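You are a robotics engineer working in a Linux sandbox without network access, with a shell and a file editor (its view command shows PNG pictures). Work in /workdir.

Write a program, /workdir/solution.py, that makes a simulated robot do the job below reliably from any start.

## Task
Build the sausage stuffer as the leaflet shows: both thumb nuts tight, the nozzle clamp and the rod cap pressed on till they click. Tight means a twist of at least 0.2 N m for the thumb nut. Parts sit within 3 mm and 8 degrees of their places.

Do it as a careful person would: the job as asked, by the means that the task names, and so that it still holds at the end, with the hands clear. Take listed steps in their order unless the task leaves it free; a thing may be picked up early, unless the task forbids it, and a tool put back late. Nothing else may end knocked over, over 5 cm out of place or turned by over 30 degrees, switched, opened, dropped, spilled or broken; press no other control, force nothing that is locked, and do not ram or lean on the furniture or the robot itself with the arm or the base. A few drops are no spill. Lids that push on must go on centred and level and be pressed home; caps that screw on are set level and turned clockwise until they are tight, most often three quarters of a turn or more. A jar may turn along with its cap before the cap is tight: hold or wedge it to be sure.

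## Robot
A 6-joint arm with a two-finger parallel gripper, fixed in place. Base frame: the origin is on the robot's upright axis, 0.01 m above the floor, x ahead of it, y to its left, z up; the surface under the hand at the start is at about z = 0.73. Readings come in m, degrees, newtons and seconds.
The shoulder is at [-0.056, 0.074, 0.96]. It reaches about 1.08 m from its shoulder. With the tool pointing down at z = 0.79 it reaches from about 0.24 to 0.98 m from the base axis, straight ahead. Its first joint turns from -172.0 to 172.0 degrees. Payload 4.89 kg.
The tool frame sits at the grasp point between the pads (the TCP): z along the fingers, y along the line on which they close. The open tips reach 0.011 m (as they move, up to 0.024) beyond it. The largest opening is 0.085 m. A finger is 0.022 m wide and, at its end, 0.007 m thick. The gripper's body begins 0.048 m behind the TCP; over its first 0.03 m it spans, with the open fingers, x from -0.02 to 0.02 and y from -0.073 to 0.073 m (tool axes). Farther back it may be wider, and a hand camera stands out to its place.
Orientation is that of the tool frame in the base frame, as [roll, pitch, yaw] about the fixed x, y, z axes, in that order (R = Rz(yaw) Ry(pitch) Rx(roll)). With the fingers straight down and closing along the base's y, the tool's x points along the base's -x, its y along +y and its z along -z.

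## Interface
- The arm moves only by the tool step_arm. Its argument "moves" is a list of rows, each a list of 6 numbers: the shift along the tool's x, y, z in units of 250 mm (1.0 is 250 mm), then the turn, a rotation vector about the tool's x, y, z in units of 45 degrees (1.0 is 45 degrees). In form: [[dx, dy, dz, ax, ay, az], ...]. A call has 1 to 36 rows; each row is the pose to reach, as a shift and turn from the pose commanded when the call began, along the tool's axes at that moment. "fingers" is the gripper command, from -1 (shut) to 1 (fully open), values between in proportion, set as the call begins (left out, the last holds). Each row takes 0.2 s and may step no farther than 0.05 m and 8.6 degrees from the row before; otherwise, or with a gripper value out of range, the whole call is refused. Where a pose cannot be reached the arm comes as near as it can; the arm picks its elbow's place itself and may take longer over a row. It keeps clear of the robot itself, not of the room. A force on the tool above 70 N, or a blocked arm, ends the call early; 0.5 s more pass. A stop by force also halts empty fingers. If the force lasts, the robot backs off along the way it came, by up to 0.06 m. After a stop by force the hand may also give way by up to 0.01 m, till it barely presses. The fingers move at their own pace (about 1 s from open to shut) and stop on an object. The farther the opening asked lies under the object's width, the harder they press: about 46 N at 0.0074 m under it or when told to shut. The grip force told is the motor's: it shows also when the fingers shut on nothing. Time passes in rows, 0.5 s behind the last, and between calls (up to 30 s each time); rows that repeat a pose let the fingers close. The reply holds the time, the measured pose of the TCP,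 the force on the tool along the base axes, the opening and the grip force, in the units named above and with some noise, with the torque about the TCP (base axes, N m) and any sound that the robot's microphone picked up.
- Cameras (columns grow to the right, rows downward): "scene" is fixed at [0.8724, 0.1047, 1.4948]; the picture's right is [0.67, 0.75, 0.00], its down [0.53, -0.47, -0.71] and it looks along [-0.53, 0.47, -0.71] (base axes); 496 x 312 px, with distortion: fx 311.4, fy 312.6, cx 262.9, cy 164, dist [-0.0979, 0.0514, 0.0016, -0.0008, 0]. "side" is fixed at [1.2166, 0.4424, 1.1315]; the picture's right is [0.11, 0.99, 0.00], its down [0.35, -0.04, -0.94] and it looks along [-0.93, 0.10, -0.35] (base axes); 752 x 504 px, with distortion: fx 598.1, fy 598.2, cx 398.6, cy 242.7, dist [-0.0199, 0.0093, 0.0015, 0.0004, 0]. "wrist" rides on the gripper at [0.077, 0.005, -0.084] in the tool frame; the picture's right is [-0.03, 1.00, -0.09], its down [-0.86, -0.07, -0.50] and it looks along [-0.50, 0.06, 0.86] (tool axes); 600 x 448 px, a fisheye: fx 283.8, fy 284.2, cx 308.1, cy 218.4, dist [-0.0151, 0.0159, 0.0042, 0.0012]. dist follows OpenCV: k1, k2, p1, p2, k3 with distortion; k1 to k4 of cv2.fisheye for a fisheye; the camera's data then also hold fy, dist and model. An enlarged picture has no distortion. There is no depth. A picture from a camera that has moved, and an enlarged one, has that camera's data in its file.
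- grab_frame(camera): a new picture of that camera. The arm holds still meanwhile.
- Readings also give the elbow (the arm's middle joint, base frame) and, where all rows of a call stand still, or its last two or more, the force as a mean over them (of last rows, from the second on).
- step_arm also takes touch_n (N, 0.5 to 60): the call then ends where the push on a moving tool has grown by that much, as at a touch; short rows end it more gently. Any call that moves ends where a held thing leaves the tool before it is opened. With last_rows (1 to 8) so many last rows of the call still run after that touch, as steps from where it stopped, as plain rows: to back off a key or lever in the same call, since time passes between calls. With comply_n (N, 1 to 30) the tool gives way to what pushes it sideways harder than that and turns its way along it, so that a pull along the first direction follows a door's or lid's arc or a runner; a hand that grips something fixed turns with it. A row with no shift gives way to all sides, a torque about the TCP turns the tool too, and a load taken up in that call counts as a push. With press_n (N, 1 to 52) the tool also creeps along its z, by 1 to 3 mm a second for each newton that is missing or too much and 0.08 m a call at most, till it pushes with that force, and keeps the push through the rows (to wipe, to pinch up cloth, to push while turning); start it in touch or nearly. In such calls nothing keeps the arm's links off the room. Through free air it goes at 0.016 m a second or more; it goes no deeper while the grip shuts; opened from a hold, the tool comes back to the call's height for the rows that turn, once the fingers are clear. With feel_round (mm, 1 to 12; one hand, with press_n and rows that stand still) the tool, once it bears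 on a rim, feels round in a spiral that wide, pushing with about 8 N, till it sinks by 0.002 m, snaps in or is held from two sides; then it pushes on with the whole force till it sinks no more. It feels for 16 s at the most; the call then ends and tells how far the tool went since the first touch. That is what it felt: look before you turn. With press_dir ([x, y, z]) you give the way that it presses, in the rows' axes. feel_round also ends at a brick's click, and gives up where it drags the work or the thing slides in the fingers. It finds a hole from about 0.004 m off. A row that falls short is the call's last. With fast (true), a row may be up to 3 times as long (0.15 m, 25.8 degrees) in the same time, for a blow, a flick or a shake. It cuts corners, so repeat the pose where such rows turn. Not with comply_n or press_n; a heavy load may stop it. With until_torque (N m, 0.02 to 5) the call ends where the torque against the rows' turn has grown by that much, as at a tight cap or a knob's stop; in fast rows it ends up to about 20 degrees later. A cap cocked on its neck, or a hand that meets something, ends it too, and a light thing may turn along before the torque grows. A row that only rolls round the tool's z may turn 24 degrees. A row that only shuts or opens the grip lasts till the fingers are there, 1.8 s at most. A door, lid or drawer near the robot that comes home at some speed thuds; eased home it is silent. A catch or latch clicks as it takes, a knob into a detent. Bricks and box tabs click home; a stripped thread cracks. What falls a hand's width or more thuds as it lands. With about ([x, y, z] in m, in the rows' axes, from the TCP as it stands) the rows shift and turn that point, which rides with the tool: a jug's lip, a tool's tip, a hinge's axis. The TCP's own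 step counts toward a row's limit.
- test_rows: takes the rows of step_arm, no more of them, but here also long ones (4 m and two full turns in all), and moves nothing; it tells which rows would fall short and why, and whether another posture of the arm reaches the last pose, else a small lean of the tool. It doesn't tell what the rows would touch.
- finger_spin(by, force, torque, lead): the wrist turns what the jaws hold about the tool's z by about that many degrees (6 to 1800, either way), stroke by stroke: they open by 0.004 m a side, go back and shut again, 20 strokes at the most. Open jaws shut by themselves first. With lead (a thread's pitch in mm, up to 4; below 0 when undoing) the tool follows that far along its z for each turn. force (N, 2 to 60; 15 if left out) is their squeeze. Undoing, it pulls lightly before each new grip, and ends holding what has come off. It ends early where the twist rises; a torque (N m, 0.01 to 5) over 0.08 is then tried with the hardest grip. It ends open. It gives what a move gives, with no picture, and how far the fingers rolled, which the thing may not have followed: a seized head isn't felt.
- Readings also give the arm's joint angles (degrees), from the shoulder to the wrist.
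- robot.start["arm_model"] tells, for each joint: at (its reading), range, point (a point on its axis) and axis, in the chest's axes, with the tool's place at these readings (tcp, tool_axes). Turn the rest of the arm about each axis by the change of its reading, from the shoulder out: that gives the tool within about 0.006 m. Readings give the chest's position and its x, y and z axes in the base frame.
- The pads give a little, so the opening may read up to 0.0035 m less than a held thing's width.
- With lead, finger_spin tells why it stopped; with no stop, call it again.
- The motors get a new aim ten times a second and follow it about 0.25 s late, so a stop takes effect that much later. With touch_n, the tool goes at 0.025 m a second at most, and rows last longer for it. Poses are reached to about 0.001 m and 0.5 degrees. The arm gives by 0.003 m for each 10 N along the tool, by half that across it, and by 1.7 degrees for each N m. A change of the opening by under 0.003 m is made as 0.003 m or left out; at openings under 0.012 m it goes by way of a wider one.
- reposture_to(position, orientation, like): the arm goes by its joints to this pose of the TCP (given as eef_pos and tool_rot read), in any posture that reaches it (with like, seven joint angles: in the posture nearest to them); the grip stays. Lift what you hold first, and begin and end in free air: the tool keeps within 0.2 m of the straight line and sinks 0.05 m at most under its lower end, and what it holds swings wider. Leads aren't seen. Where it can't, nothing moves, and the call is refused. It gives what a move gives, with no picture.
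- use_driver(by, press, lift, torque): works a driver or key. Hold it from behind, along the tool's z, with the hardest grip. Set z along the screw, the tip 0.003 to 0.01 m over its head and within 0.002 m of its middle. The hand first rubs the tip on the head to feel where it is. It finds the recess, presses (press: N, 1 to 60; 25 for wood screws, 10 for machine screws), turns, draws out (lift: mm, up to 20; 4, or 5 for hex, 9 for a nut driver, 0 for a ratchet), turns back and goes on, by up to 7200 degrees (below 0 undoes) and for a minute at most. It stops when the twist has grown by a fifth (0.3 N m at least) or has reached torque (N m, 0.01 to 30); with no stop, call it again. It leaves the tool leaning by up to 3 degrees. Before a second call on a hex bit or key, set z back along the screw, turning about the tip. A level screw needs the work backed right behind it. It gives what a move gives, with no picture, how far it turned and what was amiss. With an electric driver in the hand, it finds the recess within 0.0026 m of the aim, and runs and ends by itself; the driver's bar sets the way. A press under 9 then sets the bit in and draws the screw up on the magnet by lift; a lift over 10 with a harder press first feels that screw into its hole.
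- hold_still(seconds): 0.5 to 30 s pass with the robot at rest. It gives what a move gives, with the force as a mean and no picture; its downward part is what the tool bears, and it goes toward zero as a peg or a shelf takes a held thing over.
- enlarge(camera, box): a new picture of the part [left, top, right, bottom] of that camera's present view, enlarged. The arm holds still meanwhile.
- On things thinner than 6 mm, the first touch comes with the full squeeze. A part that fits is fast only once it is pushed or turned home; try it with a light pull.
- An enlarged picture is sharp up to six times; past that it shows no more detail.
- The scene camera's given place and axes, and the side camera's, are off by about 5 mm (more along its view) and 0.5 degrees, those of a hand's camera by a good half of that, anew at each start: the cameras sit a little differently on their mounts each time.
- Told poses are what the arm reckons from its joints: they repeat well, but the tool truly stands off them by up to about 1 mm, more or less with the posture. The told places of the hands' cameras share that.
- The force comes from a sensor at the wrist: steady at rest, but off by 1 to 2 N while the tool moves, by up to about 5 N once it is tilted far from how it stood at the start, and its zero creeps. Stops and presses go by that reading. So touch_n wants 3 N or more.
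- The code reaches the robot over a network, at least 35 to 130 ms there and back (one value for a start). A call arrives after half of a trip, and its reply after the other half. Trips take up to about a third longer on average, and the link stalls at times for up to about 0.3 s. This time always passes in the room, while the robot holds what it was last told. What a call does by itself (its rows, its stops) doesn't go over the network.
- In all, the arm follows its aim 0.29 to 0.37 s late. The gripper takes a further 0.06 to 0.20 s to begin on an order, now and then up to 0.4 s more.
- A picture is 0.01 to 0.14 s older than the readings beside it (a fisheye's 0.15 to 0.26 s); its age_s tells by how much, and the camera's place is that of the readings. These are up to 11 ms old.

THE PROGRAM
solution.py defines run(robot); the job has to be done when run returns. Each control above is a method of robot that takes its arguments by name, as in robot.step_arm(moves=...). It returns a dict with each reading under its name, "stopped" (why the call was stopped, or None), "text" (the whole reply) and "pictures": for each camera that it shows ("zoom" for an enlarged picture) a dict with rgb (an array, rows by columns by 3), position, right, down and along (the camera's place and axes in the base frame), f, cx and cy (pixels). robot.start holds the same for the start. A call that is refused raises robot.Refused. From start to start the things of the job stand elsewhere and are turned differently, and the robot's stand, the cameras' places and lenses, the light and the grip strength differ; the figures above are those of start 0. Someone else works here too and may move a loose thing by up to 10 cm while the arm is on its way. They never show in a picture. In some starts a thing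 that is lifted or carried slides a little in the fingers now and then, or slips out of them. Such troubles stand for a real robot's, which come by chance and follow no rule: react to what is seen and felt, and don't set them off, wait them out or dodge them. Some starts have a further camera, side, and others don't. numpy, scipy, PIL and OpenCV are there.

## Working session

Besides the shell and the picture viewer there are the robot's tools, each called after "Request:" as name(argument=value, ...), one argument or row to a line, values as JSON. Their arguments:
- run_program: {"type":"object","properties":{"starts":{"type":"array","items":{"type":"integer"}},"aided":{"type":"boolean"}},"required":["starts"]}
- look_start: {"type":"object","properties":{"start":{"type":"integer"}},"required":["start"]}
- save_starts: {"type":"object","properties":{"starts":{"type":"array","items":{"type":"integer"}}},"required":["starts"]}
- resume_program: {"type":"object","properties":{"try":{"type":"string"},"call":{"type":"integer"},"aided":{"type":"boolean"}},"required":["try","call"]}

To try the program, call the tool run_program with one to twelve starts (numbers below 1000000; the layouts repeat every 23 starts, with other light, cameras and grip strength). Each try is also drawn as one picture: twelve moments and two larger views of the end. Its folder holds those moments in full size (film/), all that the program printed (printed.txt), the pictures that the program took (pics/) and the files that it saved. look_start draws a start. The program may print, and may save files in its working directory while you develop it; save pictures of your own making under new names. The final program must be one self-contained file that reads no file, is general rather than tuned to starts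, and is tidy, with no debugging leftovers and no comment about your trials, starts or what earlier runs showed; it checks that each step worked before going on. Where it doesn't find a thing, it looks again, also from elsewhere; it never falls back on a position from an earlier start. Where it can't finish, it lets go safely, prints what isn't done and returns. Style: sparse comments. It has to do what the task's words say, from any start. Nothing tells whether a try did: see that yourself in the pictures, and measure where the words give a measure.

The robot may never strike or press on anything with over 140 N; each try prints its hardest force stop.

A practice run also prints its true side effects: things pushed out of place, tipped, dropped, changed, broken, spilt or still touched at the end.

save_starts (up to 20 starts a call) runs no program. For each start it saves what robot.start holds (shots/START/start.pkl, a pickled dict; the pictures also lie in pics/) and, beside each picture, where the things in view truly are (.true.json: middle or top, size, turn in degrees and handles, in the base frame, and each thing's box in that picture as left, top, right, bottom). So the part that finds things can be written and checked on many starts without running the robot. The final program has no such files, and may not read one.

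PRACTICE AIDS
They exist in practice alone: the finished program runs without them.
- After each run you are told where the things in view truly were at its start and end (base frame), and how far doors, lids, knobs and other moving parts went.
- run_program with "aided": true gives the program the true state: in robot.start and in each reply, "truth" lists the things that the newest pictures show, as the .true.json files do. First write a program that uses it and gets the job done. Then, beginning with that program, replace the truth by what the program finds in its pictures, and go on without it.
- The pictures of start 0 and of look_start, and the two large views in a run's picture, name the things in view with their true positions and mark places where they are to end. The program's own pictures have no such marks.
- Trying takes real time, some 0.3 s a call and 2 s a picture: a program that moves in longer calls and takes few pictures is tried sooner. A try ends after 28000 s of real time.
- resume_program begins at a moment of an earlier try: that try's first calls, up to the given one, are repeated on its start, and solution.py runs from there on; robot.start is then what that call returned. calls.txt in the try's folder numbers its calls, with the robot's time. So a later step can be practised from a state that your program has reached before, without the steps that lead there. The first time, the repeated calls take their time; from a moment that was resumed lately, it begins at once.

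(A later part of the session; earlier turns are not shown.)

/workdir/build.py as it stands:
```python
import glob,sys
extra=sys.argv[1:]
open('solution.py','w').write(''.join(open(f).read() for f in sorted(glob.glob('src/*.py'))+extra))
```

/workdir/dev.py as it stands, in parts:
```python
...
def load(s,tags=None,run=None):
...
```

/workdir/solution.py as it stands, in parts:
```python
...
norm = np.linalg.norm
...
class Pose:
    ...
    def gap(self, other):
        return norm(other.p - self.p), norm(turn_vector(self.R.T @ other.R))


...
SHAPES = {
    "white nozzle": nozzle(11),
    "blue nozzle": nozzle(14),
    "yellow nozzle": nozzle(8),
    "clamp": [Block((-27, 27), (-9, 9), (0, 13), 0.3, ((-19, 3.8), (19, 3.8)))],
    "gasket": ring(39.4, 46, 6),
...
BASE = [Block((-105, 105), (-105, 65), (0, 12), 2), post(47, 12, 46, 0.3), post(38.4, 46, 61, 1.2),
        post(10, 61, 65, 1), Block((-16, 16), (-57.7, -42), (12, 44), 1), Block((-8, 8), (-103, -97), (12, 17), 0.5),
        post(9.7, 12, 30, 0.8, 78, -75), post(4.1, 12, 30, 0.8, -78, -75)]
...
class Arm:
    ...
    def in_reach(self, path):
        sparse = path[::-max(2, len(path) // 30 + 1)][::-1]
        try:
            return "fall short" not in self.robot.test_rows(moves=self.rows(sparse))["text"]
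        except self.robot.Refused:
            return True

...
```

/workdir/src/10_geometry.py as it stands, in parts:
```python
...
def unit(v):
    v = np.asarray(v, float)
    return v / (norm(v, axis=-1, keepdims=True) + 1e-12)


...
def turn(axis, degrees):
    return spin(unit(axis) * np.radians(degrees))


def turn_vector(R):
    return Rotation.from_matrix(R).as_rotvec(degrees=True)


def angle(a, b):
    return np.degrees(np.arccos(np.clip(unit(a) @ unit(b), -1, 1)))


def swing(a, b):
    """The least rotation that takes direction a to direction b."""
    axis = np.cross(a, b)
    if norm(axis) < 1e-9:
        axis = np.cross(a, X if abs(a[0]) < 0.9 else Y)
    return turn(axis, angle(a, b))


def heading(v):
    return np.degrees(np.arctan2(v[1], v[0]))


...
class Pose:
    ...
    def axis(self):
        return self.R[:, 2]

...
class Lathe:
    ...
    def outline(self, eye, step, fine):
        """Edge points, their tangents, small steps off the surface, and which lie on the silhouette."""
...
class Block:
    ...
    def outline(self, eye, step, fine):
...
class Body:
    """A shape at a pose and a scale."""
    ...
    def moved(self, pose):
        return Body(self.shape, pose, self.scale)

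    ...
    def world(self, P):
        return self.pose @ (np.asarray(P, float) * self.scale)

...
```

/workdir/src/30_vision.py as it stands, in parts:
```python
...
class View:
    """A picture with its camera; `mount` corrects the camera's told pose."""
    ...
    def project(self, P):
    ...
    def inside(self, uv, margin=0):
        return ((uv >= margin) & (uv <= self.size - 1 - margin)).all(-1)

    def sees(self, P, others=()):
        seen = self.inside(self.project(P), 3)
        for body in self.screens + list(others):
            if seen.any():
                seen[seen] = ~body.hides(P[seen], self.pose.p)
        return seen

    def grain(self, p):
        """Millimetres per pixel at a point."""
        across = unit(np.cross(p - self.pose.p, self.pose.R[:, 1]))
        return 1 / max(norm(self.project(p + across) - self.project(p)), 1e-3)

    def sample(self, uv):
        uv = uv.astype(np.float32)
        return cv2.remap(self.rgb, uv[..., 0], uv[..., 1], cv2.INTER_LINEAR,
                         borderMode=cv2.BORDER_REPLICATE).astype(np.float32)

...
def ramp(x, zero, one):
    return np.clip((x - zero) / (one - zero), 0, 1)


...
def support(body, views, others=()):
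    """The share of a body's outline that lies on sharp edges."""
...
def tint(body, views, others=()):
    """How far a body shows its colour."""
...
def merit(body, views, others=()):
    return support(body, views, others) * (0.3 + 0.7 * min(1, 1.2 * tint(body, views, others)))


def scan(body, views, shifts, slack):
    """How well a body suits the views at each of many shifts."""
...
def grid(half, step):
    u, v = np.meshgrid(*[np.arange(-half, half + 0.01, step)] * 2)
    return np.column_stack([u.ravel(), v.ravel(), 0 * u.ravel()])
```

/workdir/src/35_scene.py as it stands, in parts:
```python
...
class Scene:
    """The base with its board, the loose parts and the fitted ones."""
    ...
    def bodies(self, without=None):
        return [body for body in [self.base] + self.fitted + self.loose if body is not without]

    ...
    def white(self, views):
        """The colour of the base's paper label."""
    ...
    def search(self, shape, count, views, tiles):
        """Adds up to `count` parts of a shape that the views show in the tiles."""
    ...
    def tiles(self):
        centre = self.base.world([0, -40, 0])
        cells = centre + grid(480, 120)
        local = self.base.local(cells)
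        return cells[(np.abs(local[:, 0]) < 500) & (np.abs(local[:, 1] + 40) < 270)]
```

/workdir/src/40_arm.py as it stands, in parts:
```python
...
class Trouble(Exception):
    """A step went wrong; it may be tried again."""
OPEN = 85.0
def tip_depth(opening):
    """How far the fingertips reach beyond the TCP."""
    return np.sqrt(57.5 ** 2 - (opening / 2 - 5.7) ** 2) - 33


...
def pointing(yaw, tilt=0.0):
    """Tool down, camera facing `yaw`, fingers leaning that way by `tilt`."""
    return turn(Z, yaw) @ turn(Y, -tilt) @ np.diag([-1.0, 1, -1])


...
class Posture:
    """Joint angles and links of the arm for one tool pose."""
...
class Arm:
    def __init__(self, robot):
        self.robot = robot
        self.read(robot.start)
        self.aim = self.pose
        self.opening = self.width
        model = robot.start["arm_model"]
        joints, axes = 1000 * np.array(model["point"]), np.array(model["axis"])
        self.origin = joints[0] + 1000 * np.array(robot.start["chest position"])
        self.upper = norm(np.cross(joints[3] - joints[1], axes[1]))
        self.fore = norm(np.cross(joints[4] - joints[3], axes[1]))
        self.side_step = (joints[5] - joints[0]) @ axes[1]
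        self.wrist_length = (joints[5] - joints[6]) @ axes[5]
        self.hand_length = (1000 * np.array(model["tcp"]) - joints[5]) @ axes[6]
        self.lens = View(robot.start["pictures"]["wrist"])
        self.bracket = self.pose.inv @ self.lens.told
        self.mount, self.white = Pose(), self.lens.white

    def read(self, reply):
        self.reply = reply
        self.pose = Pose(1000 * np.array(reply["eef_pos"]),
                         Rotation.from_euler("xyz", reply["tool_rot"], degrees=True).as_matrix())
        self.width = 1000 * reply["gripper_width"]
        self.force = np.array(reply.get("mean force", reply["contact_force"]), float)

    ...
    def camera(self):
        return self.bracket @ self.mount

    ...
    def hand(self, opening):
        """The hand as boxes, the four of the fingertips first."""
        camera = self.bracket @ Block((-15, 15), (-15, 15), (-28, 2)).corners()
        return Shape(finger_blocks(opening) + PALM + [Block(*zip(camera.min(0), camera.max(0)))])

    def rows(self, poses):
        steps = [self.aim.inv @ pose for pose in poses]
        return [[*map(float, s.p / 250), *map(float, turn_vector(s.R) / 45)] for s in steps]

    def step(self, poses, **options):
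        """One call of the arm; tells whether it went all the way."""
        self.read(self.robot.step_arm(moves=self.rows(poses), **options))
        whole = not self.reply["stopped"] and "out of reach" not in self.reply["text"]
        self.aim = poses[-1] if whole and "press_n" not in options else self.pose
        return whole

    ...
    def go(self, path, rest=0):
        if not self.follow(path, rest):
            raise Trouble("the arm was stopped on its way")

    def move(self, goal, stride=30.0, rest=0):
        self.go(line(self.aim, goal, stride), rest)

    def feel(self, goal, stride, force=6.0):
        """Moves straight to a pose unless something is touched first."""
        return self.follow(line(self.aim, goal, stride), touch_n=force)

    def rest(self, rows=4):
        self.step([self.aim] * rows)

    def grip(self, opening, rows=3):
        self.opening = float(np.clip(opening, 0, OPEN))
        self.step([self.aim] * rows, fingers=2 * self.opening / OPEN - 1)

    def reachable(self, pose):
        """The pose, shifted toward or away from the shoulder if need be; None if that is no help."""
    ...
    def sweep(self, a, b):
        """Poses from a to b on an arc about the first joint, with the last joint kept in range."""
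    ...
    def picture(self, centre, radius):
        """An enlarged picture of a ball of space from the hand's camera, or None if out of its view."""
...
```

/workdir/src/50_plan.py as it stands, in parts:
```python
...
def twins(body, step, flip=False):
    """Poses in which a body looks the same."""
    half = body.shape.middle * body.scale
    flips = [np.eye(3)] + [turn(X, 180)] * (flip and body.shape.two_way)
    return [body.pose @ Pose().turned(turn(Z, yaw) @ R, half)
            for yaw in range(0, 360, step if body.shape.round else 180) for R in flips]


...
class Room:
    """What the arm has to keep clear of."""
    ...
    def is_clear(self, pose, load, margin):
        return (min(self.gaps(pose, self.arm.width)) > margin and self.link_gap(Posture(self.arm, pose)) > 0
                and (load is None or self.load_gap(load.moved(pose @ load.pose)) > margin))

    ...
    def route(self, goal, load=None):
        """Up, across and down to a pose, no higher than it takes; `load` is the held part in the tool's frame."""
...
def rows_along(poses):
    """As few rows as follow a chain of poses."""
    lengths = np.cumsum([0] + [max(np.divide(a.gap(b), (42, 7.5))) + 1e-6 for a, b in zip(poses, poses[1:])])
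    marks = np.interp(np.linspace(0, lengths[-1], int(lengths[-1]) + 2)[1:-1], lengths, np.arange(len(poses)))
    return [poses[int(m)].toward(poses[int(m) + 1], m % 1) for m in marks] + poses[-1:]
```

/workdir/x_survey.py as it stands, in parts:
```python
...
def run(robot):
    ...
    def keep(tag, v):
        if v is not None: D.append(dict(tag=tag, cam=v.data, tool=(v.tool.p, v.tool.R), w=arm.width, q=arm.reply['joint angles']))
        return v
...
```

```bash
cd /workdir && cat > src/60_build.py <<'EOF'


# ---------------------------------------------------------------- the job

class Builder:
    def __init__(self, robot):
        self.robot, self.arm = robot, Arm(robot)
        self.scene = self.load = None

    def travel(self, goal, rest=0):
        self.arm.go(Room(self.arm, self.scene).route(goal, self.load), rest)

    def vantage(self, target, yaw, tilt, distance):
        R = pointing(yaw, tilt)
        return Pose(target - R @ (distance * turn(Y, -15) @ Z + self.arm.camera.p), R)

    def stand(self, poses):
        """Goes to the first of the poses that is free and in reach, if there is one."""
        room = Room(self.arm, self.scene)
        for pose in poses:
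            if pose and Posture(self.arm, pose).margin >= 0 and room.is_clear(pose, self.load, 15):
                self.travel(pose, rest=5)
                return True
        return False

    def red_spots(self):
        """Places where the fixed cameras see the most red, as the base is."""
        cells = grid(1100, 10) + (self.arm.origin[2] - 205) * Z
        red = 0
        for name in {"scene", "side"} & set(self.robot.start["pictures"]):
            view = View(self.robot.start["pictures"][name])
            uv = view.project(cells).reshape(221, 221, 2)
            r, g, b = np.moveaxis(view.sample(uv), -1, 0)
            red = red + cv2.blur(ramp((r - np.maximum(g, b)) / (r + 15), 0.35, 0.75) * view.inside(uv), (15, 15))
        red = (red - cv2.blur(red, (35, 35))).ravel() * (np.abs(norm(cells[:, :2], axis=1) - 680) < 330)
        for _ in range(5):
            spot = cells[red.argmax()]
            red[norm(cells - spot, axis=1) < 170] = -1
            yield spot

    def find_base(self):
        arm, shifts = self.arm, grid(90, 5)
        for spot in self.red_spots():
            goal = arm.reachable(self.vantage(spot, heading(spot - arm.origin), 0, 400))
            start = arm.aim + max(goal.p[2] - arm.aim.p[2], 0) * Z
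            arm.go(rows_along([arm.aim, start]) + rows_along([start, *arm.sweep(start, goal), goal]), rest=5)
            view = arm.picture(spot, 200)
            turned = [Body(BASE, Pose(spot - 12 * Z, turn(Z, yaw)), 0.955) for yaw in range(0, 360, 5)]
            scores = np.array([scan(body, [view], shifts, 5) for body in turned])
            yaw, shift = np.unravel_index(scores.argmax(), scores.shape)
            base = fit(turned[yaw] + shifts[shift], [view], (8, 6, 4, 3, 2, 1, 1), tilt=0)
            if support(base, [view]) > 0.45:
                self.scene = Scene(base)
                return view
        raise Trouble("the base was not found")

    def calibrate(self, views):
        """Finds the base's pose and size, and the camera's true seat, from all round it."""
        arm, base = self.arm, self.scene.base
        target = base.world([0, -20, 50])
        bearing = heading(target - arm.origin)
        for yaw, tilt, distance in ((-100, 0, 330), (-30, 25, 300), (20, 15, 500), (60, 30, 310), (110, 20, 420),
                                    (150, 0, 310)):
            if self.stand([arm.reachable(self.vantage(target, bearing + yaw, tilt, distance))]):
                views += [arm.picture(target, 145), arm.picture(base.world([0, -35, 50]), 62)]
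        views = [view for view in views if view]
        base, arm.mount = fit(base, views, np.repeat((8, 6, 4, 3, 2, 1.2, 0.8, 0.6, 0.5), 2), tilt=0.1, grow=0.03,
                              mount=arm.mount)
        if support(base, views) < 0.45:
            raise Trouble("the base could not be measured")
        self.scene = Scene(base)
        arm.white = self.scene.white(views)

    def survey(self, turned=0):
        """Pictures of the whole work place from several stands."""
        arm, base = self.arm, self.scene.base
        patches = base.world(list(product((-330, -110, 110, 330), (-150, 60), [10])))
        views = []
        for target in base.world([(-300, -140, 0), (-260, 40, 0), (-90, -130, 0), (100, -150, 0), (200, 20, 0),
                                  (330, -20, 0), (310, -160, 0)]):
            yaw = heading(target - arm.origin) + turned
            poses = [self.vantage(target, yaw, tilt, 420) for tilt in (0, -15, 15, 30)]
            if self.stand(poses + [arm.reachable(poses[0])]):
                eye = arm.pose @ arm.camera
                views += [arm.picture(patch, 165) for patch in patches
                          if angle(patch - eye.p, -Z) < 48 and norm(patch - target) < 225]
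        return [view for view in views if view]

    def take_stock(self, turned=0):
        scene = self.scene
        views = self.survey(turned)
        scene.loose = []
        for name, shape in SHAPES.items():
            count = sum(step.name == name for step in STEPS[len(scene.fitted):])
            if count:
                scene.search(shape, count, views, scene.tiles())

    def close_up(self, body, margin=8.0):
        return self.arm.picture(body.middle, body.extent + margin)

    def inspect(self, part, tool):
        """Measures a loose part from two places above a tool pose; None if it is not there."""
        arm, scene = self.arm, self.scene
        height = max(part.top - tool.p[2], 0) + 60
        views = []
        for shift in (55, -55):
            if self.stand(arm.reachable(tool + shift * tool.R[:, 1] + (height + extra) * Z) for extra in (0, 40, 80, 130)):
                views.append(self.close_up(part, 14))
        views, others = [view for view in views if view], scene.bodies(part)
        seen = fit(part, views, (4, 3, 2, 1.5, 1, 0.7, 0.5, 0.5), others)
        scene.loose.remove(part)
        if merit(seen, views, others) < SURE:
            return None
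        scene.loose.append(seen)
        return seen

    def take(self, plan):
        arm, scene = self.arm, self.scene
        tool = plan.part.pose @ plan.grasp.tool
        up = unit(Z - tool.R[2, 1] * tool.R[:, 1])
        depth = min(plan.part.top - (tool @ arm.hand(round(plan.opening)).corners)[:, 2].min(), 60) + 8
        arm.grip(plan.opening, 1)
        self.travel(tool + depth * up, rest=2)
        if not arm.feel(tool, 5):
            arm.move(tool + depth * up)
            raise Trouble("the hand touched something on its way down")
        self.settle(tool)
        arm.grip(plan.grasp.width - 8)
        if abs(arm.width - plan.grasp.width + 1) > 3.5:
            arm.grip(plan.opening)
            arm.move(tool + depth * up)
            raise Trouble("the fingers missed the part")
        self.load = plan.part.moved(arm.pose.inv @ plan.part.pose)
        arm.move(arm.aim + 25 * Z, 10)

    def settle(self, goal):
        """Corrects what the arm lacks of a pose."""
        arm = self.arm
        for _ in range(3):
            arm.rest(3)
            distance, degrees = arm.pose.gap(goal)
            if distance < 0.25 and degrees < 0.25 or distance > 3:
                break
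            arm.move(goal @ arm.pose.inv @ arm.aim)

    @property
    def held(self):
        return self.load.moved(self.arm.pose @ self.load.pose)

    def see_load(self):
        """Measures how the part sits in the fingers."""
        view = self.close_up(self.held)
        others = self.scene.bodies()
        seen = fit(self.held, [view], (3, 2, 1.5, 1, 0.7, 0.5, 0.4), others, shift=1, tilt=3, yaw=1)
        if support(seen, [view], others) < 0.3:
            raise Trouble("the part is not seen in the hand")
        self.load = seen.moved(view.tool.inv @ seen.pose)

    def align(self, goal, height):
        """Brings the held part to a height straight above its goal."""
        for _ in range(3):
            self.see_load()
            tool = upright(self.held, goal + height * Z) @ self.load.pose.inv
            distance, degrees = tool.gap(self.arm.pose)
            self.arm.move(tool @ self.arm.pose.inv @ self.arm.aim, 5)
            self.settle(tool)
            if distance < 1.5 and degrees < 1.5:
                break

    def let_go(self, rise):
        arm = self.arm
        arm.grip(arm.width + 8)
        self.load = None
        arm.move(arm.aim + rise * Z, 20)

    def fit_part(self, step):
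        arm, scene = self.arm, self.scene
        goal = scene.goal(step)
        rise, gate = scene.rise(goal) + 8, step.gate * scene.scale
        part = min((body for body in scene.loose if body.shape is goal.shape), key=lambda b: norm(b.middle - goal.middle))

        def planned(body):
            tilts = [0] if step.action == "screw" else range(-150, 151, 10)
            return Room(arm, scene, body).plan(body, twins(goal, 15, True), rise, step.drop * scene.scale, tilts)

        plan = planned(part)
        arm.grip(OPEN, 1)
        part = self.inspect(part, plan.part.pose @ plan.grasp.tool)
        plan = planned(part)
        self.take(plan)
        scene.loose.remove(part)
        self.travel((plan.goal + rise * Z) @ self.load.pose.inv, rest=5)
        self.align(plan.goal, rise)
        if rise > gate + 15:
            arm.feel(arm.aim + (gate + 5 - rise) * Z, 5)
            arm.rest()
            self.align(plan.goal, gate + 5)
        self.insert(step, plan)
        self.let_go(max(rise, 40))
        scene.fitted.append(goal)

    def height(self, goal):
        return self.held.pose.p[2] - goal.p[2]

    def insert(self, step, plan):
        arm = self.arm
        gate = step.gate * self.scene.scale
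        for height, stride in ((gate - 3, 1.5), (min(gate - 3, plan.drop + 4), 5), (-2, 1.5)):
            if not arm.feel(arm.aim + (height - self.height(plan.goal)) * Z, stride):
                break
        arm.rest()
        print('height', self.height(plan.goal))
        if step.action == "click":
            arm.step([arm.aim] * 12, press_n=45, press_dir=list(map(float, -arm.aim.R[2])))
            print('height', self.height(plan.goal))
        if step.action == "screw":
            for _ in range(3):
                arm.read(self.robot.finger_spin(by=1800, force=15, torque=0.3, lead=1.25))
                arm.aim = arm.pose
                print('height', self.height(plan.goal))


def upright(body, goal):
    """The pose nearest to a body's own in which it looks as it does at the goal."""
    return Pose(goal.p, swing(body.pose.axis, goal.axis) @ body.pose.R) if body.shape.round else goal
EOF
cat > x_dev.py <<'EOF'


import pickle, sys, time, re, traceback
np.set_printoptions(precision=2, suppress=True, linewidth=200)
T0 = time.time(); LOGN = [0]; VIEWS = {}
def nameof(b): return next((n for n, s in SHAPES.items() if s is b.shape), 'base')
def overlay(view, bodies, others=()):
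    im = (255 * (view.rgb[..., ::-1] / 255.) ** .7).astype('uint8')
    for b in bodies:
        P, T, rim = b.outline(view.pose.p, 7 * view.grain(b.middle)); s = view.sees(P, others)
        for u, r in zip(view.project(P[s]), rim[s]):
            cv2.circle(im, (int(u[0] * 16), int(u[1] * 16)), 12, (255, 255, 0) if r else (0, 255, 0), -1, cv2.LINE_AA, 4)
    return im
class Spy:
    def __init__(s, r): s.r = r; s.start = r.start; s.Refused = r.Refused
    def __getattr__(s, n):
        f = getattr(s.r, n)
        def g(**k):
            o = f(**k); LOGN[0] += 1
            if n in ('enlarge', 'test_rows', 'grab_frame'):
                for p in o.get('pictures', {}).values(): p['n'] = LOGN[0]
                return o
            extra = {a: b for a, b in o.items() if a not in ('clock', 'eef_pos', 'tool_rot', 'contact_force', 'wrist_torque', 'gripper_width', 'grasp_force', 'joint angles', 'elbow', 'chest position', 'chest axes', 'text', 'pictures', 'mean force', 'truth') and b is not None}
            opts = {a: (round(b, 2) if isinstance(b, float) else b) for a, b in k.items() if a not in ('moves', 'press_dir')}
            print(f"  #{LOGN[0]} t{o['clock']:.0f} {n if n != 'step_arm' else len(k['moves'])} {opts or ''} p{np.round(1000 * np.array(o['eef_pos']), 1)} F{np.round(o.get('mean force', o['contact_force']), 1)} w{1000 * o['gripper_width']:.1f} g{o['grasp_force']:.0f} {extra or ''}")
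            if n != 'step_arm' or 'press_n' in k: print('    TEXT', o['text'].replace('\n', ' | '))
            return o
        return g
_fit = fit
def fit(body, views, *a, **k):
    r = _fit(body, views, *a, **k); b = r[0] if isinstance(r, tuple) else r
    who = sys._getframe(1).f_code.co_name
    if who not in ('refine', '<listcomp>', '<genexpr>'):
        others = a[1] if len(a) > 1 else k.get('others', ())
        d = b.middle - body.middle; R = views[0].tool.R if views and who == 'see_load' else np.eye(3)
        print(f"FIT {who} {nameof(b)} {[v.data.get('n') for v in views]} at {b.middle} d{d @ R} rot{turn_vector(b.pose.R @ body.pose.R.T) @ R} tilt {angle(b.pose.axis, Z):.1f} sup {support(b, views, others):.2f} tint {tint(b, views, others):.2f}")
        for v in views[:2]: cv2.imwrite(f"o{v.data.get('n'):04d}_{who}_{nameof(b).replace(' ', '')}.jpg", overlay(v, [b], others))
    return r
_plan = Room.plan
def plan(self, part, *a, **k):
    t = time.time(); p = _plan(self, part, *a, **k)
    if p: print(f'PLAN {nameof(part)} c{p.cost:.1f} g{p.grasp.cost:.1f} tilt {np.degrees(np.arctan2(p.grasp.tool.axis[0], -p.grasp.tool.axis[2])):.0f} tip {p.grasp.tool @ [0, 0, tip_depth(p.grasp.width)]} w {p.grasp.width:.1f} op {p.opening - p.grasp.width:.0f} drop {p.drop:.1f} {time.time() - t:.1f}s')
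    else: print('PLAN none', nameof(part), f'{time.time() - t:.1f}s')
    return p
Room.plan = plan
def pack(b): return (nameof(b), b.pose.p.tolist(), b.pose.R.tolist(), float(b.scale))
def unpack(t): return Body(SHAPES.get(t[0], BASE), Pose(t[1], np.array(t[2])), t[3])
def state(B):
    a = B.arm
    return dict(n=LOGN[0], base=pack(B.scene.base), loose=[pack(b) for b in B.scene.loose], fitted=[pack(b) for b in B.scene.fitted], mount=(a.mount.p.tolist(), a.mount.R.tolist()), white=np.array(a.white).tolist(), aim=(a.aim.p.tolist(), a.aim.R.tolist()))
EOF
cat > x_try.py <<'EOF'

def run(robot):
    sys.stdout = open("log.txt", "w", buffering=1)
    try:
        B = Builder(Spy(robot))
        B.calibrate([B.find_base()])
        B.take_stock()
        for b in B.scene.loose: print(nameof(b), b.middle, angle(b.pose.axis, Z))
        for k, step in enumerate(STEPS):
            print('STEP', k, step.name, f'real {time.time() - T0:.0f}'); pickle.dump(state(B), open(f'state{k}.pkl', 'wb'))
            B.fit_part(step)
    except Exception: print(traceback.format_exc())
EOF
python3 build.py x_dev.py x_try.py
```

```text
(no output)
```

Request:
run_program(
  starts=[0],
)

```text
start 0: the program ran to its end; ended at 299 s after 135 calls; force stops 0; side effects: the hand isn't clear of stuffer gasket; picture: runs/010_start0/film.png
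truly, at the start (base frame, m): barrel gasket middle [0.197, 0.692, 0.749], turned 5.0 degrees; stuffer piston middle [0.521, 0.718, 0.816], turned 50.0 degrees; piston seal middle [0.64, 0.73, 0.75], turned 5.0 degrees; piston disc middle [0.048, 0.563, 0.747], turned -92.0 degrees; steel barrel middle [0.085, 0.701, 0.784], turned -52.0 degrees; spacer sleeve middle [0.63, 0.523, 0.774], turned 62.0 degrees; spacer sleeve middle [0.341, 0.436, 0.766], turned -27.0 degrees; stuffer yoke middle [0.579, 0.632, 0.752], turned 178.0 degrees; guide bush middle [0.691, 0.529, 0.749], turned 176.0 degrees; steel washer middle [0.514, 0.508, 0.748], turned 5.0 degrees; steel washer middle [0.565, 0.514, 0.748], turned -168.0 degrees; rubber buffer middle [0.267, 0.458, 0.745], turned 6.0 degrees; palm grip middle [0.206, 0.53, 0.747], turned 137.0 degrees; white nozzle middle [0.092, 0.508, 0.777], turned 75.0 degrees; yellow nozzle middle [0.16, 0.426, 0.768], turned -14.0 degrees; blue nozzle middle [0.064, 0.445, 0.777], turned -3.0 degrees
truly, at the end (base frame, m): barrel gasket middle [0.197, 0.692, 0.749], turned 5.0 degrees; stuffer piston middle [0.521, 0.718, 0.816], turned 50.0 degrees; piston seal middle [0.64, 0.73, 0.75], turned 5.0 degrees; piston disc middle [0.048, 0.563, 0.747], turned -92.0 degrees; steel barrel middle [0.085, 0.701, 0.784], turned -52.0 degrees; spacer sleeve middle [0.63, 0.523, 0.774], turned 62.0 degrees; spacer sleeve middle [0.341, 0.436, 0.766], turned -27.0 degrees; stuffer yoke middle [0.579, 0.632, 0.752], turned 178.0 degrees; guide bush middle [0.691, 0.529, 0.749], turned 176.0 degrees; steel washer middle [0.514, 0.508, 0.748], turned 5.0 degrees; steel washer middle [0.565, 0.514, 0.748], turned -168.0 degrees; rubber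 buffer middle [0.267, 0.458, 0.745], turned 6.0 degrees; palm grip middle [0.206, 0.53, 0.747], turned 137.0 degrees; white nozzle middle [0.379, 0.558, 0.765], turned -178.0 degrees; yellow nozzle middle [0.16, 0.426, 0.768], turned -14.0 degrees; blue nozzle middle [0.064, 0.445, 0.777], turned -3.0 degrees
```

```bash
cd /workdir && cut -c1-330 runs/010_start0/log.txt | sed -n '22,200p'; ls runs/010_start0
```

```text
barrel [ 85.26 700.69 784.92] 0.17859187721475459
disc [ 48.38 563.39 747.18] 0.2796233494777683
blue nozzle [ 64.25 444.58 776.8 ] 0.048658829559958004
white nozzle [ 92.79 507.45 776.71] 1.1806289205410658
yellow nozzle [160.17 425.8  768.85] 0.12420646964066903
palm grip [205.96 530.44 748.16] 0.5312938913279359
sleeve [630.2  522.46 775.42] 0.12503128216763917
sleeve [341.27 435.96 766.91] 0.07909184806926971
clamp [452.75 524.68 745.65] 0.2482533248062111
buffer [267.22 457.93 746.06] 1.230177728022799
bush [691.01 528.71 749.59] 0.3182484805011857
nut [458.39 455.   740.4 ] 10.710949412516154
nut [743.1  475.44 738.94] 0.7176849011728689
cap [679.87 573.97 748.29] 1.3313215459523782
washer [513.86 508.02 748.66] 0.29336615023991464
washer [565.1  514.31 747.28] 1.8684144687535453
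STEP 0 white nozzle real 113
PLAN white nozzle c4.8 g2.1 tilt -50 tip [-13.3    0.    53.66] w 20.8 op 16 drop 0.0 0.6s
  #52 t100 1 {'fingers': 1.0} p[ 657.7  498.  1063.3] F[-0.1  0.1 -0.5] w85.2 g0 {"joints allow a turn about the tool's z of": [180.0, -160.0]}
  #53 t107 30  p[ 41.3 525.7 875.6] F[-0.2 -0.5  0.2] w85.2 g0 {"joints allow a turn about the tool's z of": [170.0, -170.0]}
  #55 t110 13  p[148.  498.3 873.9] F[-0.4 -0.8  0.3] w85.2 g0 {"joints allow a turn about the tool's z of": [180.0, -170.0]}
FIT inspect white nozzle [54, 56] at [ 92.14 508.   777.45] d[-0.64  0.55  0.74] rot[-0.79 -0.82 -0.08] tilt 0.1 sup 0.75 tint 0.87
PLAN white nozzle c4.8 g2.1 tilt -50 tip [-13.3    0.    53.66] w 20.8 op 16 drop 0.0 0.6s
  #57 t112 1 {'fingers': -0.13} p[148.  498.3 873.9] F[-0.3 -0.8  0.3] w36.8 g0 {"joints allow a turn about the tool's z of": [180.0, -170.0]}
  #58 t115 9  p[ 93.2 512.9 846.8] F[-0.2 -0.5  0.3] w36.8 g0 {"joints allow a turn about the tool's z of": [170.0, -170.0]}
  #59 t117 8 {'touch_n': 6.0} p[ 93.2 512.9 809.3] F[-0.4 -1.2  0.5] w36.8 g0 {"joints allow a turn about the tool's z of": [170.0, -170.0]}
  #60 t119 3  p[ 93.2 512.9 809.5] F[-0.3 -1.3  0.6] w36.8 g0 {"joints allow a turn about the tool's z of": [170.0, -170.0]}
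  #61 t120 1  p[ 93.1 512.9 808.3] F[-0.1 -1.   0.7] w36.8 g0 {"joints allow a turn about the tool's z of": [170.0, -170.0]}
  #62 t121 3  p[ 93.1 512.9 808.4] F[-0.3 -1.1  0.8] w36.8 g0 {"joints allow a turn about the tool's z of": [170.0, -170.0]}
  #63 t122 1  p[ 93.8 513.7 809.2] F[-0.4 -1.3  1.3] w36.8 g0 {"joints allow a turn about the tool's z of": [170.0, -170.0]}
  #64 t123 3  p[ 93.8 513.7 809.5] F[-0.5 -1.1  0.9] w36.8 g0 {"joints allow a turn about the tool's z of": [170.0, -170.0]}
  #65 t124 1  p[ 94.  512.4 808.5] F[-0.4 -0.9  0.8] w36.8 g0 {"joints allow a turn about the tool's z of": [170.0, -170.0]}
  #66 t126 3 {'fingers': -0.7} p[ 94.  512.6 808.7] F[-0.2 -0.8  0.8] w20.8 g36 {"joints allow a turn about the tool's z of": [170.0, -170.0]}
  #67 t128 3  p[ 93.9 512.5 834.1] F[-0.5 -1.   0.1] w20.8 g36 {"joints allow a turn about the tool's z of": [170.0, -170.0]}
  #68 t133 24  p[384.  526.2 819.9] F[ 0.9  0.4 -0.7] w20.8 g37 {"joints allow a turn about the tool's z of": [230.0, -120.0]}
FIT see_load white nozzle [69] at [381.54 557.03 814.83] d[ 0.25 -0.63 -0.17] rot[0.21 0.06 0.23] tilt 89.8 sup 0.77 tint 0.51
  #70 t134 1  p[384.1 526.2 819.9] F[ 0.9  0.2 -0.5] w20.8 g36 {"joints allow a turn about the tool's z of": [230.0, -120.0]}
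  #71 t136 3  p[384.  526.2 819.9] F[ 0.9  0.2 -0.4] w20.8 g36 {"joints allow a turn about the tool's z of": [230.0, -120.0]}
  #72 t136 1  p[383.4 526.7 820.7] F[ 0.5  0.3 -0.8] w20.8 g36 {"joints allow a turn about the tool's z of": [230.0, -120.0]}
  #73 t138 3  p[383.5 526.8 820.7] F[ 0.7  0.5 -0.8] w20.8 g36 {"joints allow a turn about the tool's z of": [230.0, -120.0]}
  #74 t139 1  p[384.  526.3 820. ] F[ 0.6  0.7 -0.4] w20.8 g36 {"joints allow a turn about the tool's z of": [230.0, -120.0]}
  #75 t140 3  p[384.  526.2 819.9] F[ 0.6  0.6 -0.6] w20.8 g36 {"joints allow a turn about the tool's z of": [230.0, -120.0]}
  #76 t141 1  p[383.3 526.6 819.5] F[ 1.3  0.8 -0.7] w20.8 g36 {"joints allow a turn about the tool's z of": [230.0, -120.0]}
  #77 t142 3 {'touch_n': 6.0} p[383.4 526.7 807.9] F[ 1.   0.4 -0.5] w20.8 g36 {"joints allow a turn about the tool's z of": [230.0, -120.0]}
  #78 t144 4  p[383.4 526.7 807.9] F[ 1.   0.4 -0.4] w20.8 g36 {"joints allow a turn about the tool's z of": [230.0, -120.0]}
FIT see_load white nozzle [79] at [380.71 557.57 802.97] d[ 0.16 -0.01  0.02] rot[-0.01 -0.08 -0.01] tilt 90.5 sup 0.80 tint 0.46
  #80 t145 1  p[383.3 526.9 808.1] F[ 0.9 -0.3 -0.4] w20.8 g36 {"joints allow a turn about the tool's z of": [230.0, -120.0]}
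  #81 t146 3  p[383.4 526.8 808. ] F[ 1.1 -0.3 -0.4] w20.8 g36 {"joints allow a turn about the tool's z of": [230.0, -120.0]}
  #82 t147 1  p[384.2 526.  807.7] F[ 1.1  0.  -0.4] w20.8 g36 {"joints allow a turn about the tool's z of": [230.0, -120.0]}
  #83 t148 3  p[384.1 526.1 807.8] F[ 0.8  0.1 -0.3] w20.8 g37 {"joints allow a turn about the tool's z of": [230.0, -120.0]}
  #84 t149 1  p[383.4 526.6 807.7] F[ 1.  -0.3 -0.3] w20.8 g36 {"joints allow a turn about the tool's z of": [230.0, -120.0]}
  #85 t151 3  p[383.4 526.6 807.8] F[ 0.9 -0.3 -0.3] w20.8 g37 {"joints allow a turn about the tool's z of": [230.0, -120.0]}
  #86 t152 1  p[383.9 526.5 807.4] F[ 0.8  0.  -0.7] w20.8 g36 {"joints allow a turn about the tool's z of": [230.0, -120.0]}
  #87 t154 5 {'touch_n': 6.0} p[384.  526.4 800.2] F[ 1.  -0.4 -0.3] w20.8 g36 {"joints allow a turn about the tool's z of": [230.0, -120.0]}
  #88 t155 5 {'touch_n': 6.0} p[384.3 526.4 775.2] F[ 0.7  0.  -0.4] w20.8 g36 {"joints allow a turn about the tool's z of": [230.0, -120.0]}
  #89 t157 4 {'touch_n': 6.0} p[384.5 526.9 770.5] F[0.6 0.9 3.2] w20.8 g36 {"joints allow a turn about the tool's z of": [230.0, -120.0]}
  #90 t158 4  p[384.6 526.9 770.5] F[0.6 0.8 3.5] w20.8 g36 {"joints allow a turn about the tool's z of": [230.0, -120.0]}
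height -0.736234748144966
  #91 t160 3 {'fingers': -0.32} p[384.3 526.7 769.7] F[0.8 0.3 0.4] w29.2 g0 {"joints allow a turn about the tool's z of": [230.0, -120.0]}
  #92 t161 3  p[384.3 526.5 818. ] F[ 0.3  0.5 -0.6] w29.2 g0 {"joints allow a turn about the tool's z of": [230.0, -120.0]}
STEP 1 clamp real 183
PLAN clamp c4.4 g2.9 tilt 0 tip [0.   0.   2.56] w 17.0 op 16 drop 0.0 0.8s
  #93 t164 1 {'fingers': 1.0} p[384.3 526.5 817.8] F[ 0.4  0.5 -0.5] w85.2 g0 {"joints allow a turn about the tool's z of": [230.0, -120.0]}
  #94 t168 17  p[448.5 572.1 905.7] F[-0.2 -0.6 -0.4] w85.2 g0 {"joints allow a turn about the tool's z of": [130.0, -210.0]}
  #95 t171 10  p[459.5 578.9 906. ] F[-0.1 -0.3 -0.2] w85.2 g0 {"joints allow a turn about the tool's z of": [120.0, -220.0]}
  #97 t175 14  p[446.1 469.8 825.7] F[ 0.5  0.  -0.4] w85.2 g0 {"joints allow a turn about the tool's z of": [130.0, -220.0]}
FIT inspect clamp [96, 98] at [452.86 524.6  745.32] d[ 0.11 -0.08 -0.33] rot[-0.87  0.01 -0.05] tilt 0.6 sup 0.86 tint 0.98
PLAN clamp c4.4 g2.9 tilt 0 tip [0.   0.   2.56] w 17.0 op 16 drop 0.0 0.9s
  #99 t177 1 {'fingers': -0.22} p[446.1 469.8 825.7] F[ 0.4 -0.1 -0.1] w33.2 g0 {"joints allow a turn about the tool's z of": [130.0, -220.0]}
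  #100 t180 10  p[452.6 524.3 783.3] F[ 0.3  0.2 -0.8] w33.2 g0 {"joints allow a turn about the tool's z of": [120.0, -220.0]}
  #101 t182 4 {'touch_n': 6.0} p[452.5 524.3 765.8] F[ 0.2 -0.3 -0.4] w33.2 g0 {"joints allow a turn about the tool's z of": [120.0, -220.0]}
  #102 t183 3  p[452.5 524.3 766. ] F[ 0.2 -0.2 -0.2] w33.2 g0 {"joints allow a turn about the tool's z of": [120.0, -220.0]}
  #103 t184 1  p[453.1 525.1 765.7] F[ 0.3  0.2 -0.4] w33.2 g0 {"joints allow a turn about the tool's z of": [120.0, -220.0]}
  #104 t185 3  p[453.2 525.  765.7] F[ 0.3  0.1 -0.2] w33.2 g0 {"joints allow a turn about the tool's z of": [120.0, -220.0]}
  #105 t186 1  p[453.2 525.2 765.8] F[ 0.3  0.3 -0.2] w33.2 g0 {"joints allow a turn about the tool's z of": [120.0, -220.0]}
  #106 t188 3  p[453.2 525.1 765.8] F[ 0.3  0.2 -0.3] w33.2 g0 {"joints allow a turn about the tool's z of": [120.0, -220.0]}
  #107 t188 1  p[452.6 524.3 767. ] F[ 0.2  0.6 -0.8] w33.2 g0 {"joints allow a turn about the tool's z of": [120.0, -220.0]}
  #108 t190 3 {'fingers': -0.79} p[452.7 524.3 767. ] F[ 0.2  0.5 -0.7] w17.2 g34 {"joints allow a turn about the tool's z of": [120.0, -220.0]}
  #109 t192 3  p[452.5 524.4 792.2] F[ 0.2  0.  -0.2] w17.2 g34 {"joints allow a turn about the tool's z of": [120.0, -220.0]}
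  #110 t195 14  p[379.  583.7 827.9] F[-0.1  0.2 -0.6] w17.2 g34 {"joints allow a turn about the tool's z of": [130.0, -220.0]}
FIT see_load clamp [111] at [379.16 583.93 806.01] d[-0.05 -0.32  0.21] rot[-0.62 -0.3  -0.11] tilt 0.8 sup 0.76 tint 0.98
  #112 t196 1  p[378.3 586.1 827.8] F[-0.4 -0.3 -0.8] w17.2 g34 {"joints allow a turn about the tool's z of": [130.0, -220.0]}
  #113 t198 3  p[378.2 585.9 827.6] F[-0.4 -0.4 -0.6] w17.2 g34 {"joints allow a turn about the tool's z of": [130.0, -220.0]}
  #114 t199 1  p[378.9 585.3 827.8] F[-0.3 -0.1 -0.5] w17.2 g34 {"joints allow a turn about the tool's z of": [130.0, -220.0]}
  #115 t200 3  p[378.9 585.3 827.8] F[-0.1 -0.1 -0.7] w17.2 g34 {"joints allow a turn about the tool's z of": [130.0, -220.0]}
  #116 t201 1  p[378.7 585.1 827.7] F[-0.6 -0.2 -0.6] w17.2 g34 {"joints allow a turn about the tool's z of": [130.0, -220.0]}
  #117 t202 3  p[378.8 585.2 827.8] F[-0.5 -0.2 -0.7] w17.2 g34 {"joints allow a turn about the tool's z of": [130.0, -220.0]}
  #118 t203 1  p[378.8 584.9 828.6] F[ 0.3  0.  -0.6] w17.2 g34 {"joints allow a turn about the tool's z of": [130.0, -220.0]}
  #119 t206 8 {'touch_n': 6.0} p[378.8 584.7 816.3] F[-0.7  0.6 -0.2] w17.2 g34 {"joints allow a turn about the tool's z of": [130.0, -220.0]}
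  #120 t206 1 {'touch_n': 6.0} p[378.8 585.  815.3] F[-0.7  0.4 -0.4] w17.2 g34 {"joints allow a turn about the tool's z of": [130.0, -220.0]}
  #121 t208 4 {'touch_n': 6.0} p[379.  585.3 811.9] F[-0.4 -0.6  3.3] w17.2 g34 {"joints allow a turn about the tool's z of": [130.0, -220.0]}
  #122 t210 4  p[379.1 585.3 811.9] F[-0.4 -0.5  3.3] w17.2 g34 {"joints allow a turn about the tool's z of": [130.0, -220.0]}
height 0.4962120731667028
  #123 t213 12 {'press_n': 45} p[379.6 585.4 805.2] F[-5.1 -6.4 36.3] w17.2 g34 {"joints allow a turn about the tool's z of": [130.0, -220.0], 'heard': 'snap'}
    TEXT clock: 212.6 | eef_pos: [0.3796, 0.5854, 0.8052] | tool_rot: [-179.8, 0.1, -175.7] | contact_force: [-6.0, -9.2, 44.7] | mean force: [-5.1, -6.44, 36.29] | wrist_torque: [0.05, 0.23, 0.0] | gripper_width: 0.0172 | grasp_force: 33.5 | joint angles: [49.9, 36.9, 0.0, 93.2, 130.1, 90.2, 45.6] | elbow: [0.2191, 0.2002, 1.29
height -6.203173363202836
  #124 t215 3 {'fingers': -0.41} p[379.8 585.7 805.2] F[-0.  -0.5  0.1] w24.8 g0 {"joints allow a turn about the tool's z of": [130.0, -220.0]}
  #125 t216 3  p[379.2 584.8 824.8] F[-0.2 -0.4 -0.4] w24.8 g0 {"joints allow a turn about the tool's z of": [130.0, -220.0]}
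STEP 2 gasket real 237
PLAN gasket c15.6 g8.3 tilt 40 tip [ 7.78 40.44  7.74] w 7.6 op 16 drop 14.7 30.2s
  #126 t248 1 {'fingers': 1.0} p[379.2 584.8 824.8] F[-0.3 -0.5 -0.5] w85.2 g0 {"joints allow a turn about the tool's z of": [130.0, -220.0]}
  #127 t252 17  p[204.  619.5 925.2] F[ 0.6 -0.1 -0.4] w85.2 g0 {"joints allow a turn about the tool's z of": [210.0, -130.0]}
  #128 t256 15  p[135.8 618.3 815.6] F[0.6 0.1 0.3] w85.2 g0 {"joints allow a turn about the tool's z of": [250.0, -90.0]}
  #130 t260 16  p[213.  698.  941.4] F[ 0.8 -0.   0. ] w85.2 g0 {"joints allow a turn about the tool's z of": [250.0, -90.0]}
FIT inspect gasket [129, 131] at [197.82 691.41 750.02] d[ 0.14 -0.21  1.17] rot[ 2.52 -0.12  0.67] tilt 0.0 sup 0.75 tint 0.99
PLAN gasket c17.0 g8.3 tilt 40 tip [  7.78 -40.44   7.74] w 7.6 op 16 drop 14.7 29.4s
  #132 t291 1 {'fingers': -0.45} p[213.  698.  941.4] F[ 0.5 -0.2 -0. ] w23.6 g0 {"joints allow a turn about the tool's z of": [250.0, -90.0]}
  #133 t296 22  p[228.6 664.  765.9] F[ 0.7  0.  -1. ] w23.6 g0 {"joints allow a turn about the tool's z of": [170.0, -170.0]}
  #134 t298 3 {'touch_n': 6.0} p[228.6 663.8 764.6] F[ 0.2 -0.3 -0.6] w23.6 g0 {'stopped': "stopped in row 2: the force on the tool changed by as much as was asked; the commanded pose now lies on the row's line, as far along as the tool got", "joints allow a turn about the tool's z of": [170.0, -170.0], 'stopped in row 2': "the 
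  #135 t298 1  p[229.4 665.1 785.9] F[ 0.  -0.4 -1.1] w23.6 g0 {"joints allow a turn about the tool's z of": [170.0, -170.0]}
Traceback (most recent call last):
  File "solution.py", line 1419, in run
    B.fit_part(step)
    ~~~~~~~~~~^^^^^^
  File "solution.py", line 1323, in fit_part
    self.take(plan)
    ~~~~~~~~~^^^^^^
  File "solution.py", line 1259, in take
    raise Trouble("the hand touched something on its way down")
<run_path>.Trouble: the hand touched something on its way down

calls.txt
film
film.png
log.txt
o0002_calibrate_base.jpg
o0002_find_base_base.jpg
o0004_calibrate_base.jpg
o0054_inspect_whitenozzle.jpg
o0056_inspect_whitenozzle.jpg
o0069_see_load_whitenozzle.jpg
o0079_see_load_whitenozzle.jpg
o0096_inspect_clamp.jpg
o0098_inspect_clamp.jpg
o0111_see_load_clamp.jpg
o0129_inspect_gasket.jpg
o0131_inspect_gasket.jpg
pics
printed.txt
solution.py
state0.pkl
state1.pkl
state2.pkl
```

```bash
cd /workdir && sed -n '121,127p' runs/010_start0/calls.txt | cut -c1-300; grep TEXT runs/010_start0/log.txt | cut -c330-; grep '#134' runs/010_start0/log.txt | cut -c300-; cat > x_exp.py <<'EOF'

def run(robot):
    print(robot.start.keys())
    def mv(rows, **k):
        o = robot.step_arm(moves=[[x / 250, y / 250, z / 250, 0, 0, 0] for x, y, z in rows], **k)
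        print(rows[-1], len(rows), k, np.round(1000 * np.array(o['eef_pos']), 1), o['tool_rot'], o['contact_force'], round(1000*o['gripper_width'],1), o['grasp_force'], o.get('heard'), [l for l in o['text'].split('\n')[12:] if 'joints allow' not in l])
    z = (0, 0, 0)
    mv([z] * 3, fingers=-1)
    for f in (8, 14, 20, 26): mv([z] * 6, press_n=f)
    mv([z] * 3); mv([z] * 3)
    mv([(0, 0, -2)]); mv([(0, 0, -2)]); mv([(0, 0, -2)])
    mv([z] * 3, fingers=-0.4); mv([(0, 0, -20)]); mv([z] * 3)
    for i in range(5): mv([(0, 0, -0.01)] * 3)
    for i in range(5): mv([(0.3, 0, 0)] * 3)
    for i in range(5): mv([(-0.3, 0, 0)] * 3)
    for i in range(3): mv([(0, 0, -5)] * 3); mv([(0, 0, 5)] * 3)
EOF
python3 build.py x_exp.py
```

```text
121 207.9 s step_arm
122 209.5 s step_arm
123 212.6 s step_arm
124 215.0 s step_arm
125 216.3 s step_arm
126 248.0 s step_arm
127 252.2 s step_arm
998] | joints allow a turn about the tool's z of: [130.0, -220.0] | chest position: [-0.0005, -0.001, 0.9599] | chest axes: [[1.0, 0.0, 0.0007], [0.0, 1.0, 0.0011], [-0.0007, -0.0011, 1.0]] | heard: snap
0.0], 'stopped in row 2': "the force on the tool changed by as much as was asked; the commanded pose now lies on the row's line, as far along as the tool got"}
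```

Request:
resume_program(
  try="010_start0",
  call=122,
)

```text
start 0: the program ran to its end; ended at 257 s after 34 calls; force stops 0; side effects: the hand isn't clear of stuffer clamp; picture: runs/011_start0/film.png
truly, at the start (base frame, m): barrel gasket middle [0.197, 0.692, 0.749], turned 5.0 degrees; stuffer piston middle [0.521, 0.718, 0.816], turned 50.0 degrees; piston seal middle [0.64, 0.73, 0.75], turned 5.0 degrees; piston disc middle [0.048, 0.563, 0.747], turned -92.0 degrees; steel barrel middle [0.085, 0.701, 0.784], turned -52.0 degrees; spacer sleeve middle [0.63, 0.523, 0.774], turned 62.0 degrees; spacer sleeve middle [0.341, 0.436, 0.766], turned -27.0 degrees; stuffer yoke middle [0.579, 0.632, 0.752], turned 178.0 degrees; guide bush middle [0.691, 0.529, 0.749], turned 176.0 degrees; steel washer middle [0.514, 0.508, 0.748], turned 5.0 degrees; steel washer middle [0.565, 0.514, 0.748], turned -168.0 degrees; rubber buffer middle [0.267, 0.458, 0.745], turned 6.0 degrees; palm grip middle [0.206, 0.53, 0.747], turned 137.0 degrees; white nozzle middle [0.092, 0.508, 0.777], turned 75.0 degrees; yellow nozzle middle [0.16, 0.426, 0.768], turned -14.0 degrees; blue nozzle middle [0.064, 0.445, 0.777], turned -3.0 degrees
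truly, at the end (base frame, m): barrel gasket middle [0.197, 0.692, 0.749], turned 5.0 degrees; stuffer piston middle [0.521, 0.718, 0.816], turned 50.0 degrees; piston seal middle [0.64, 0.73, 0.75], turned 5.0 degrees; piston disc middle [0.048, 0.563, 0.747], turned -92.0 degrees; steel barrel middle [0.085, 0.701, 0.784], turned -52.0 degrees; spacer sleeve middle [0.63, 0.523, 0.774], turned 62.0 degrees; spacer sleeve middle [0.341, 0.436, 0.766], turned -27.0 degrees; stuffer yoke middle [0.579, 0.632, 0.752], turned 178.0 degrees; guide bush middle [0.691, 0.529, 0.749], turned 176.0 degrees; steel washer middle [0.514, 0.508, 0.748], turned 5.0 degrees; steel washer middle [0.565, 0.514, 0.748], turned -168.0 degrees; rubber buffer middle [0.267, 0.458, 0.745], turned 6.0 degrees; palm grip middle [0.206, 0.53, 0.747], turned 137.0 degrees; white nozzle middle [0.38, 0.558, 0.765], turned -177.0 degrees; yellow nozzle middle [0.16, 0.426, 0.768], turned -14.0 degrees; blue nozzle middle [0.064, 0.445, 0.777], turned -3.0 degrees
0.4, -0.4] 26.0 0.1 None ['chest axes: [[1.0, 0.0, 0.0], [0.0, 1.0, 0.0], [0.0, 0.0, 1.0]]']
(0.3, 0, 0) 3 {} [378.2 584.3 824.2] [-179.1, -0.2, -175.7] [-0.3, 0.1, -0.4] 26.0 0.1 None ['chest axes: [[1.0, 0.0, 0.0], [0.0, 1.0, 0.0], [0.0, 0.0, 1.0]]']
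(0.3, 0, 0) 3 {} [378.2 584.3 824.2] [-179.1, -0.2, -175.7] [-0.3, -0.4, -0.3] 26.0 0.1 None ['chest axes: [[1.0, 0.0, 0.0], [0.0, 1.0, 0.0], [0.0, 0.0, 1.0]]']
(0.3, 0, 0) 3 {} [378.2 584.3 824.2] [-179.1, -0.2, -175.7] [-0.2, -0.3, -0.5] 26.0 0.0 None ['chest axes: [[1.0, 0.0, 0.0], [0.0, 1.0, 0.0], [0.0, 0.0, 1.0]]']
(0.3, 0, 0) 3 {} [377.6 585.2 824.1] [-179.1, -0.2, -175.7] [0.0, -0.2, -0.6] 26.0 0.1 None ['chest axes: [[1.0, 0.0, 0.0], [0.0, 1.0, 0.0], [0.0, 0.0, 1.0]]']
(-0.3, 0, 0) 3 {} [377.6 585.2 824.1] [-179.1, -0.2, -175.7] [-0.1, -0.3, -0.7] 26.0 0.0 None ['chest axes: [[1.0, 0.0, 0.0], [0.0, 1.0, 0.0], [0.0, 0.0, 1.0]]']
(-0.3, 0, 0) 3 {} [378.3 584.3 824.3] [-179.1, -0.2, -175.7] [-0.3, -0.2, -0.9] 26.0 0.0 None ['chest axes: [[1.0, 0.0, 0.0], [0.0, 1.0, 0.0], [0.0, 0.0, 1.0]]']
(-0.3, 0, 0) 3 {} [378.3 584.3 824.2] [-179.1, -0.2, -175.7] [-0.1, -0.3, -0.8] 26.0 0.1 None ['chest axes: [[1.0, 0.0, 0.0], [0.0, 1.0, 0.0], [0.0, 0.0, 1.0]]']
(-0.3, 0, 0) 3 {} [378.3 584.3 824.2] [-179.1, -0.2, -175.7] [-0.2, -0.2, -0.6] 26.0 0.1 None ['chest axes: [[1.0, 0.0, 0.0], [0.0, 1.0, 0.0], [0.0, 0.0, 1.0]]']
(-0.3, 0, 0) 3 {} [379.  585.3 824.3] [-179.1, -0.2, -175.7] [-0.1, 0.0, -0.8] 26.0 0.1 None ['chest axes: [[1.0, 0.0, 0.0], [0.0, 1.0, 0.0], [0.0, 0.0, 1.0]]']
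(0, 0, -5) 3 {} [378.8 585.  829.4] [-179.1, -0.2, -175.7] [0.0, -0.2, -1.1] 26.0 0.0 None ['chest axes: [[1.0, 0.0, 0.0], [0.0, 1.0, 0.0], [0.0, 0.0, 1.0]]']
(0, 0, 5) 3 {} [378.7 585.2 824.3] [-179.1, -0.2, -175.7] [-0.3, -0.3, -0.4] 26.0 0.1 None ['chest axes: [[1.0, 0.0, 0.0], [0.0, 1.0, 0.0], [0.0, 0.0, 1.0]]']
(0, 0, -5) 3 {} [379.  585.1 829.7] [-179.1, -0.2, -175.7] [-0.3, -0.4, -0.5] 26.0 0.0 None ['chest axes: [[1.0, 0.0, 0.0], [0.0, 1.0, 0.0], [0.0, 0.0, 1.0]]']
(0, 0, 5) 3 {} [378.9 585.1 824.5] [-179.1, -0.2, -175.7] [-0.3, -0.4, -0.3] 26.0 0.0 None ['chest axes: [[1.0, 0.0, 0.0], [0.0, 1.0, 0.0], [0.0, 0.0, 1.0]]']
(0, 0, -5) 3 {} [379.  585.2 829.5] [-179.1, -0.2, -175.7] [-0.4, -0.5, -0.7] 26.0 0.1 None ['chest axes: [[1.0, 0.0, 0.0], [0.0, 1.0, 0.0], [0.0, 0.0, 1.0]]']
(0, 0, 5) 3 {} [379.  585.1 824.5] [-179.1, -0.2, -175.7] [-0.1, -0.2, -0.9] 26.0 0.0 None ['chest axes: [[1.0, 0.0, 0.0], [0.0, 1.0, 0.0], [0.0, 0.0, 1.0]]']
```

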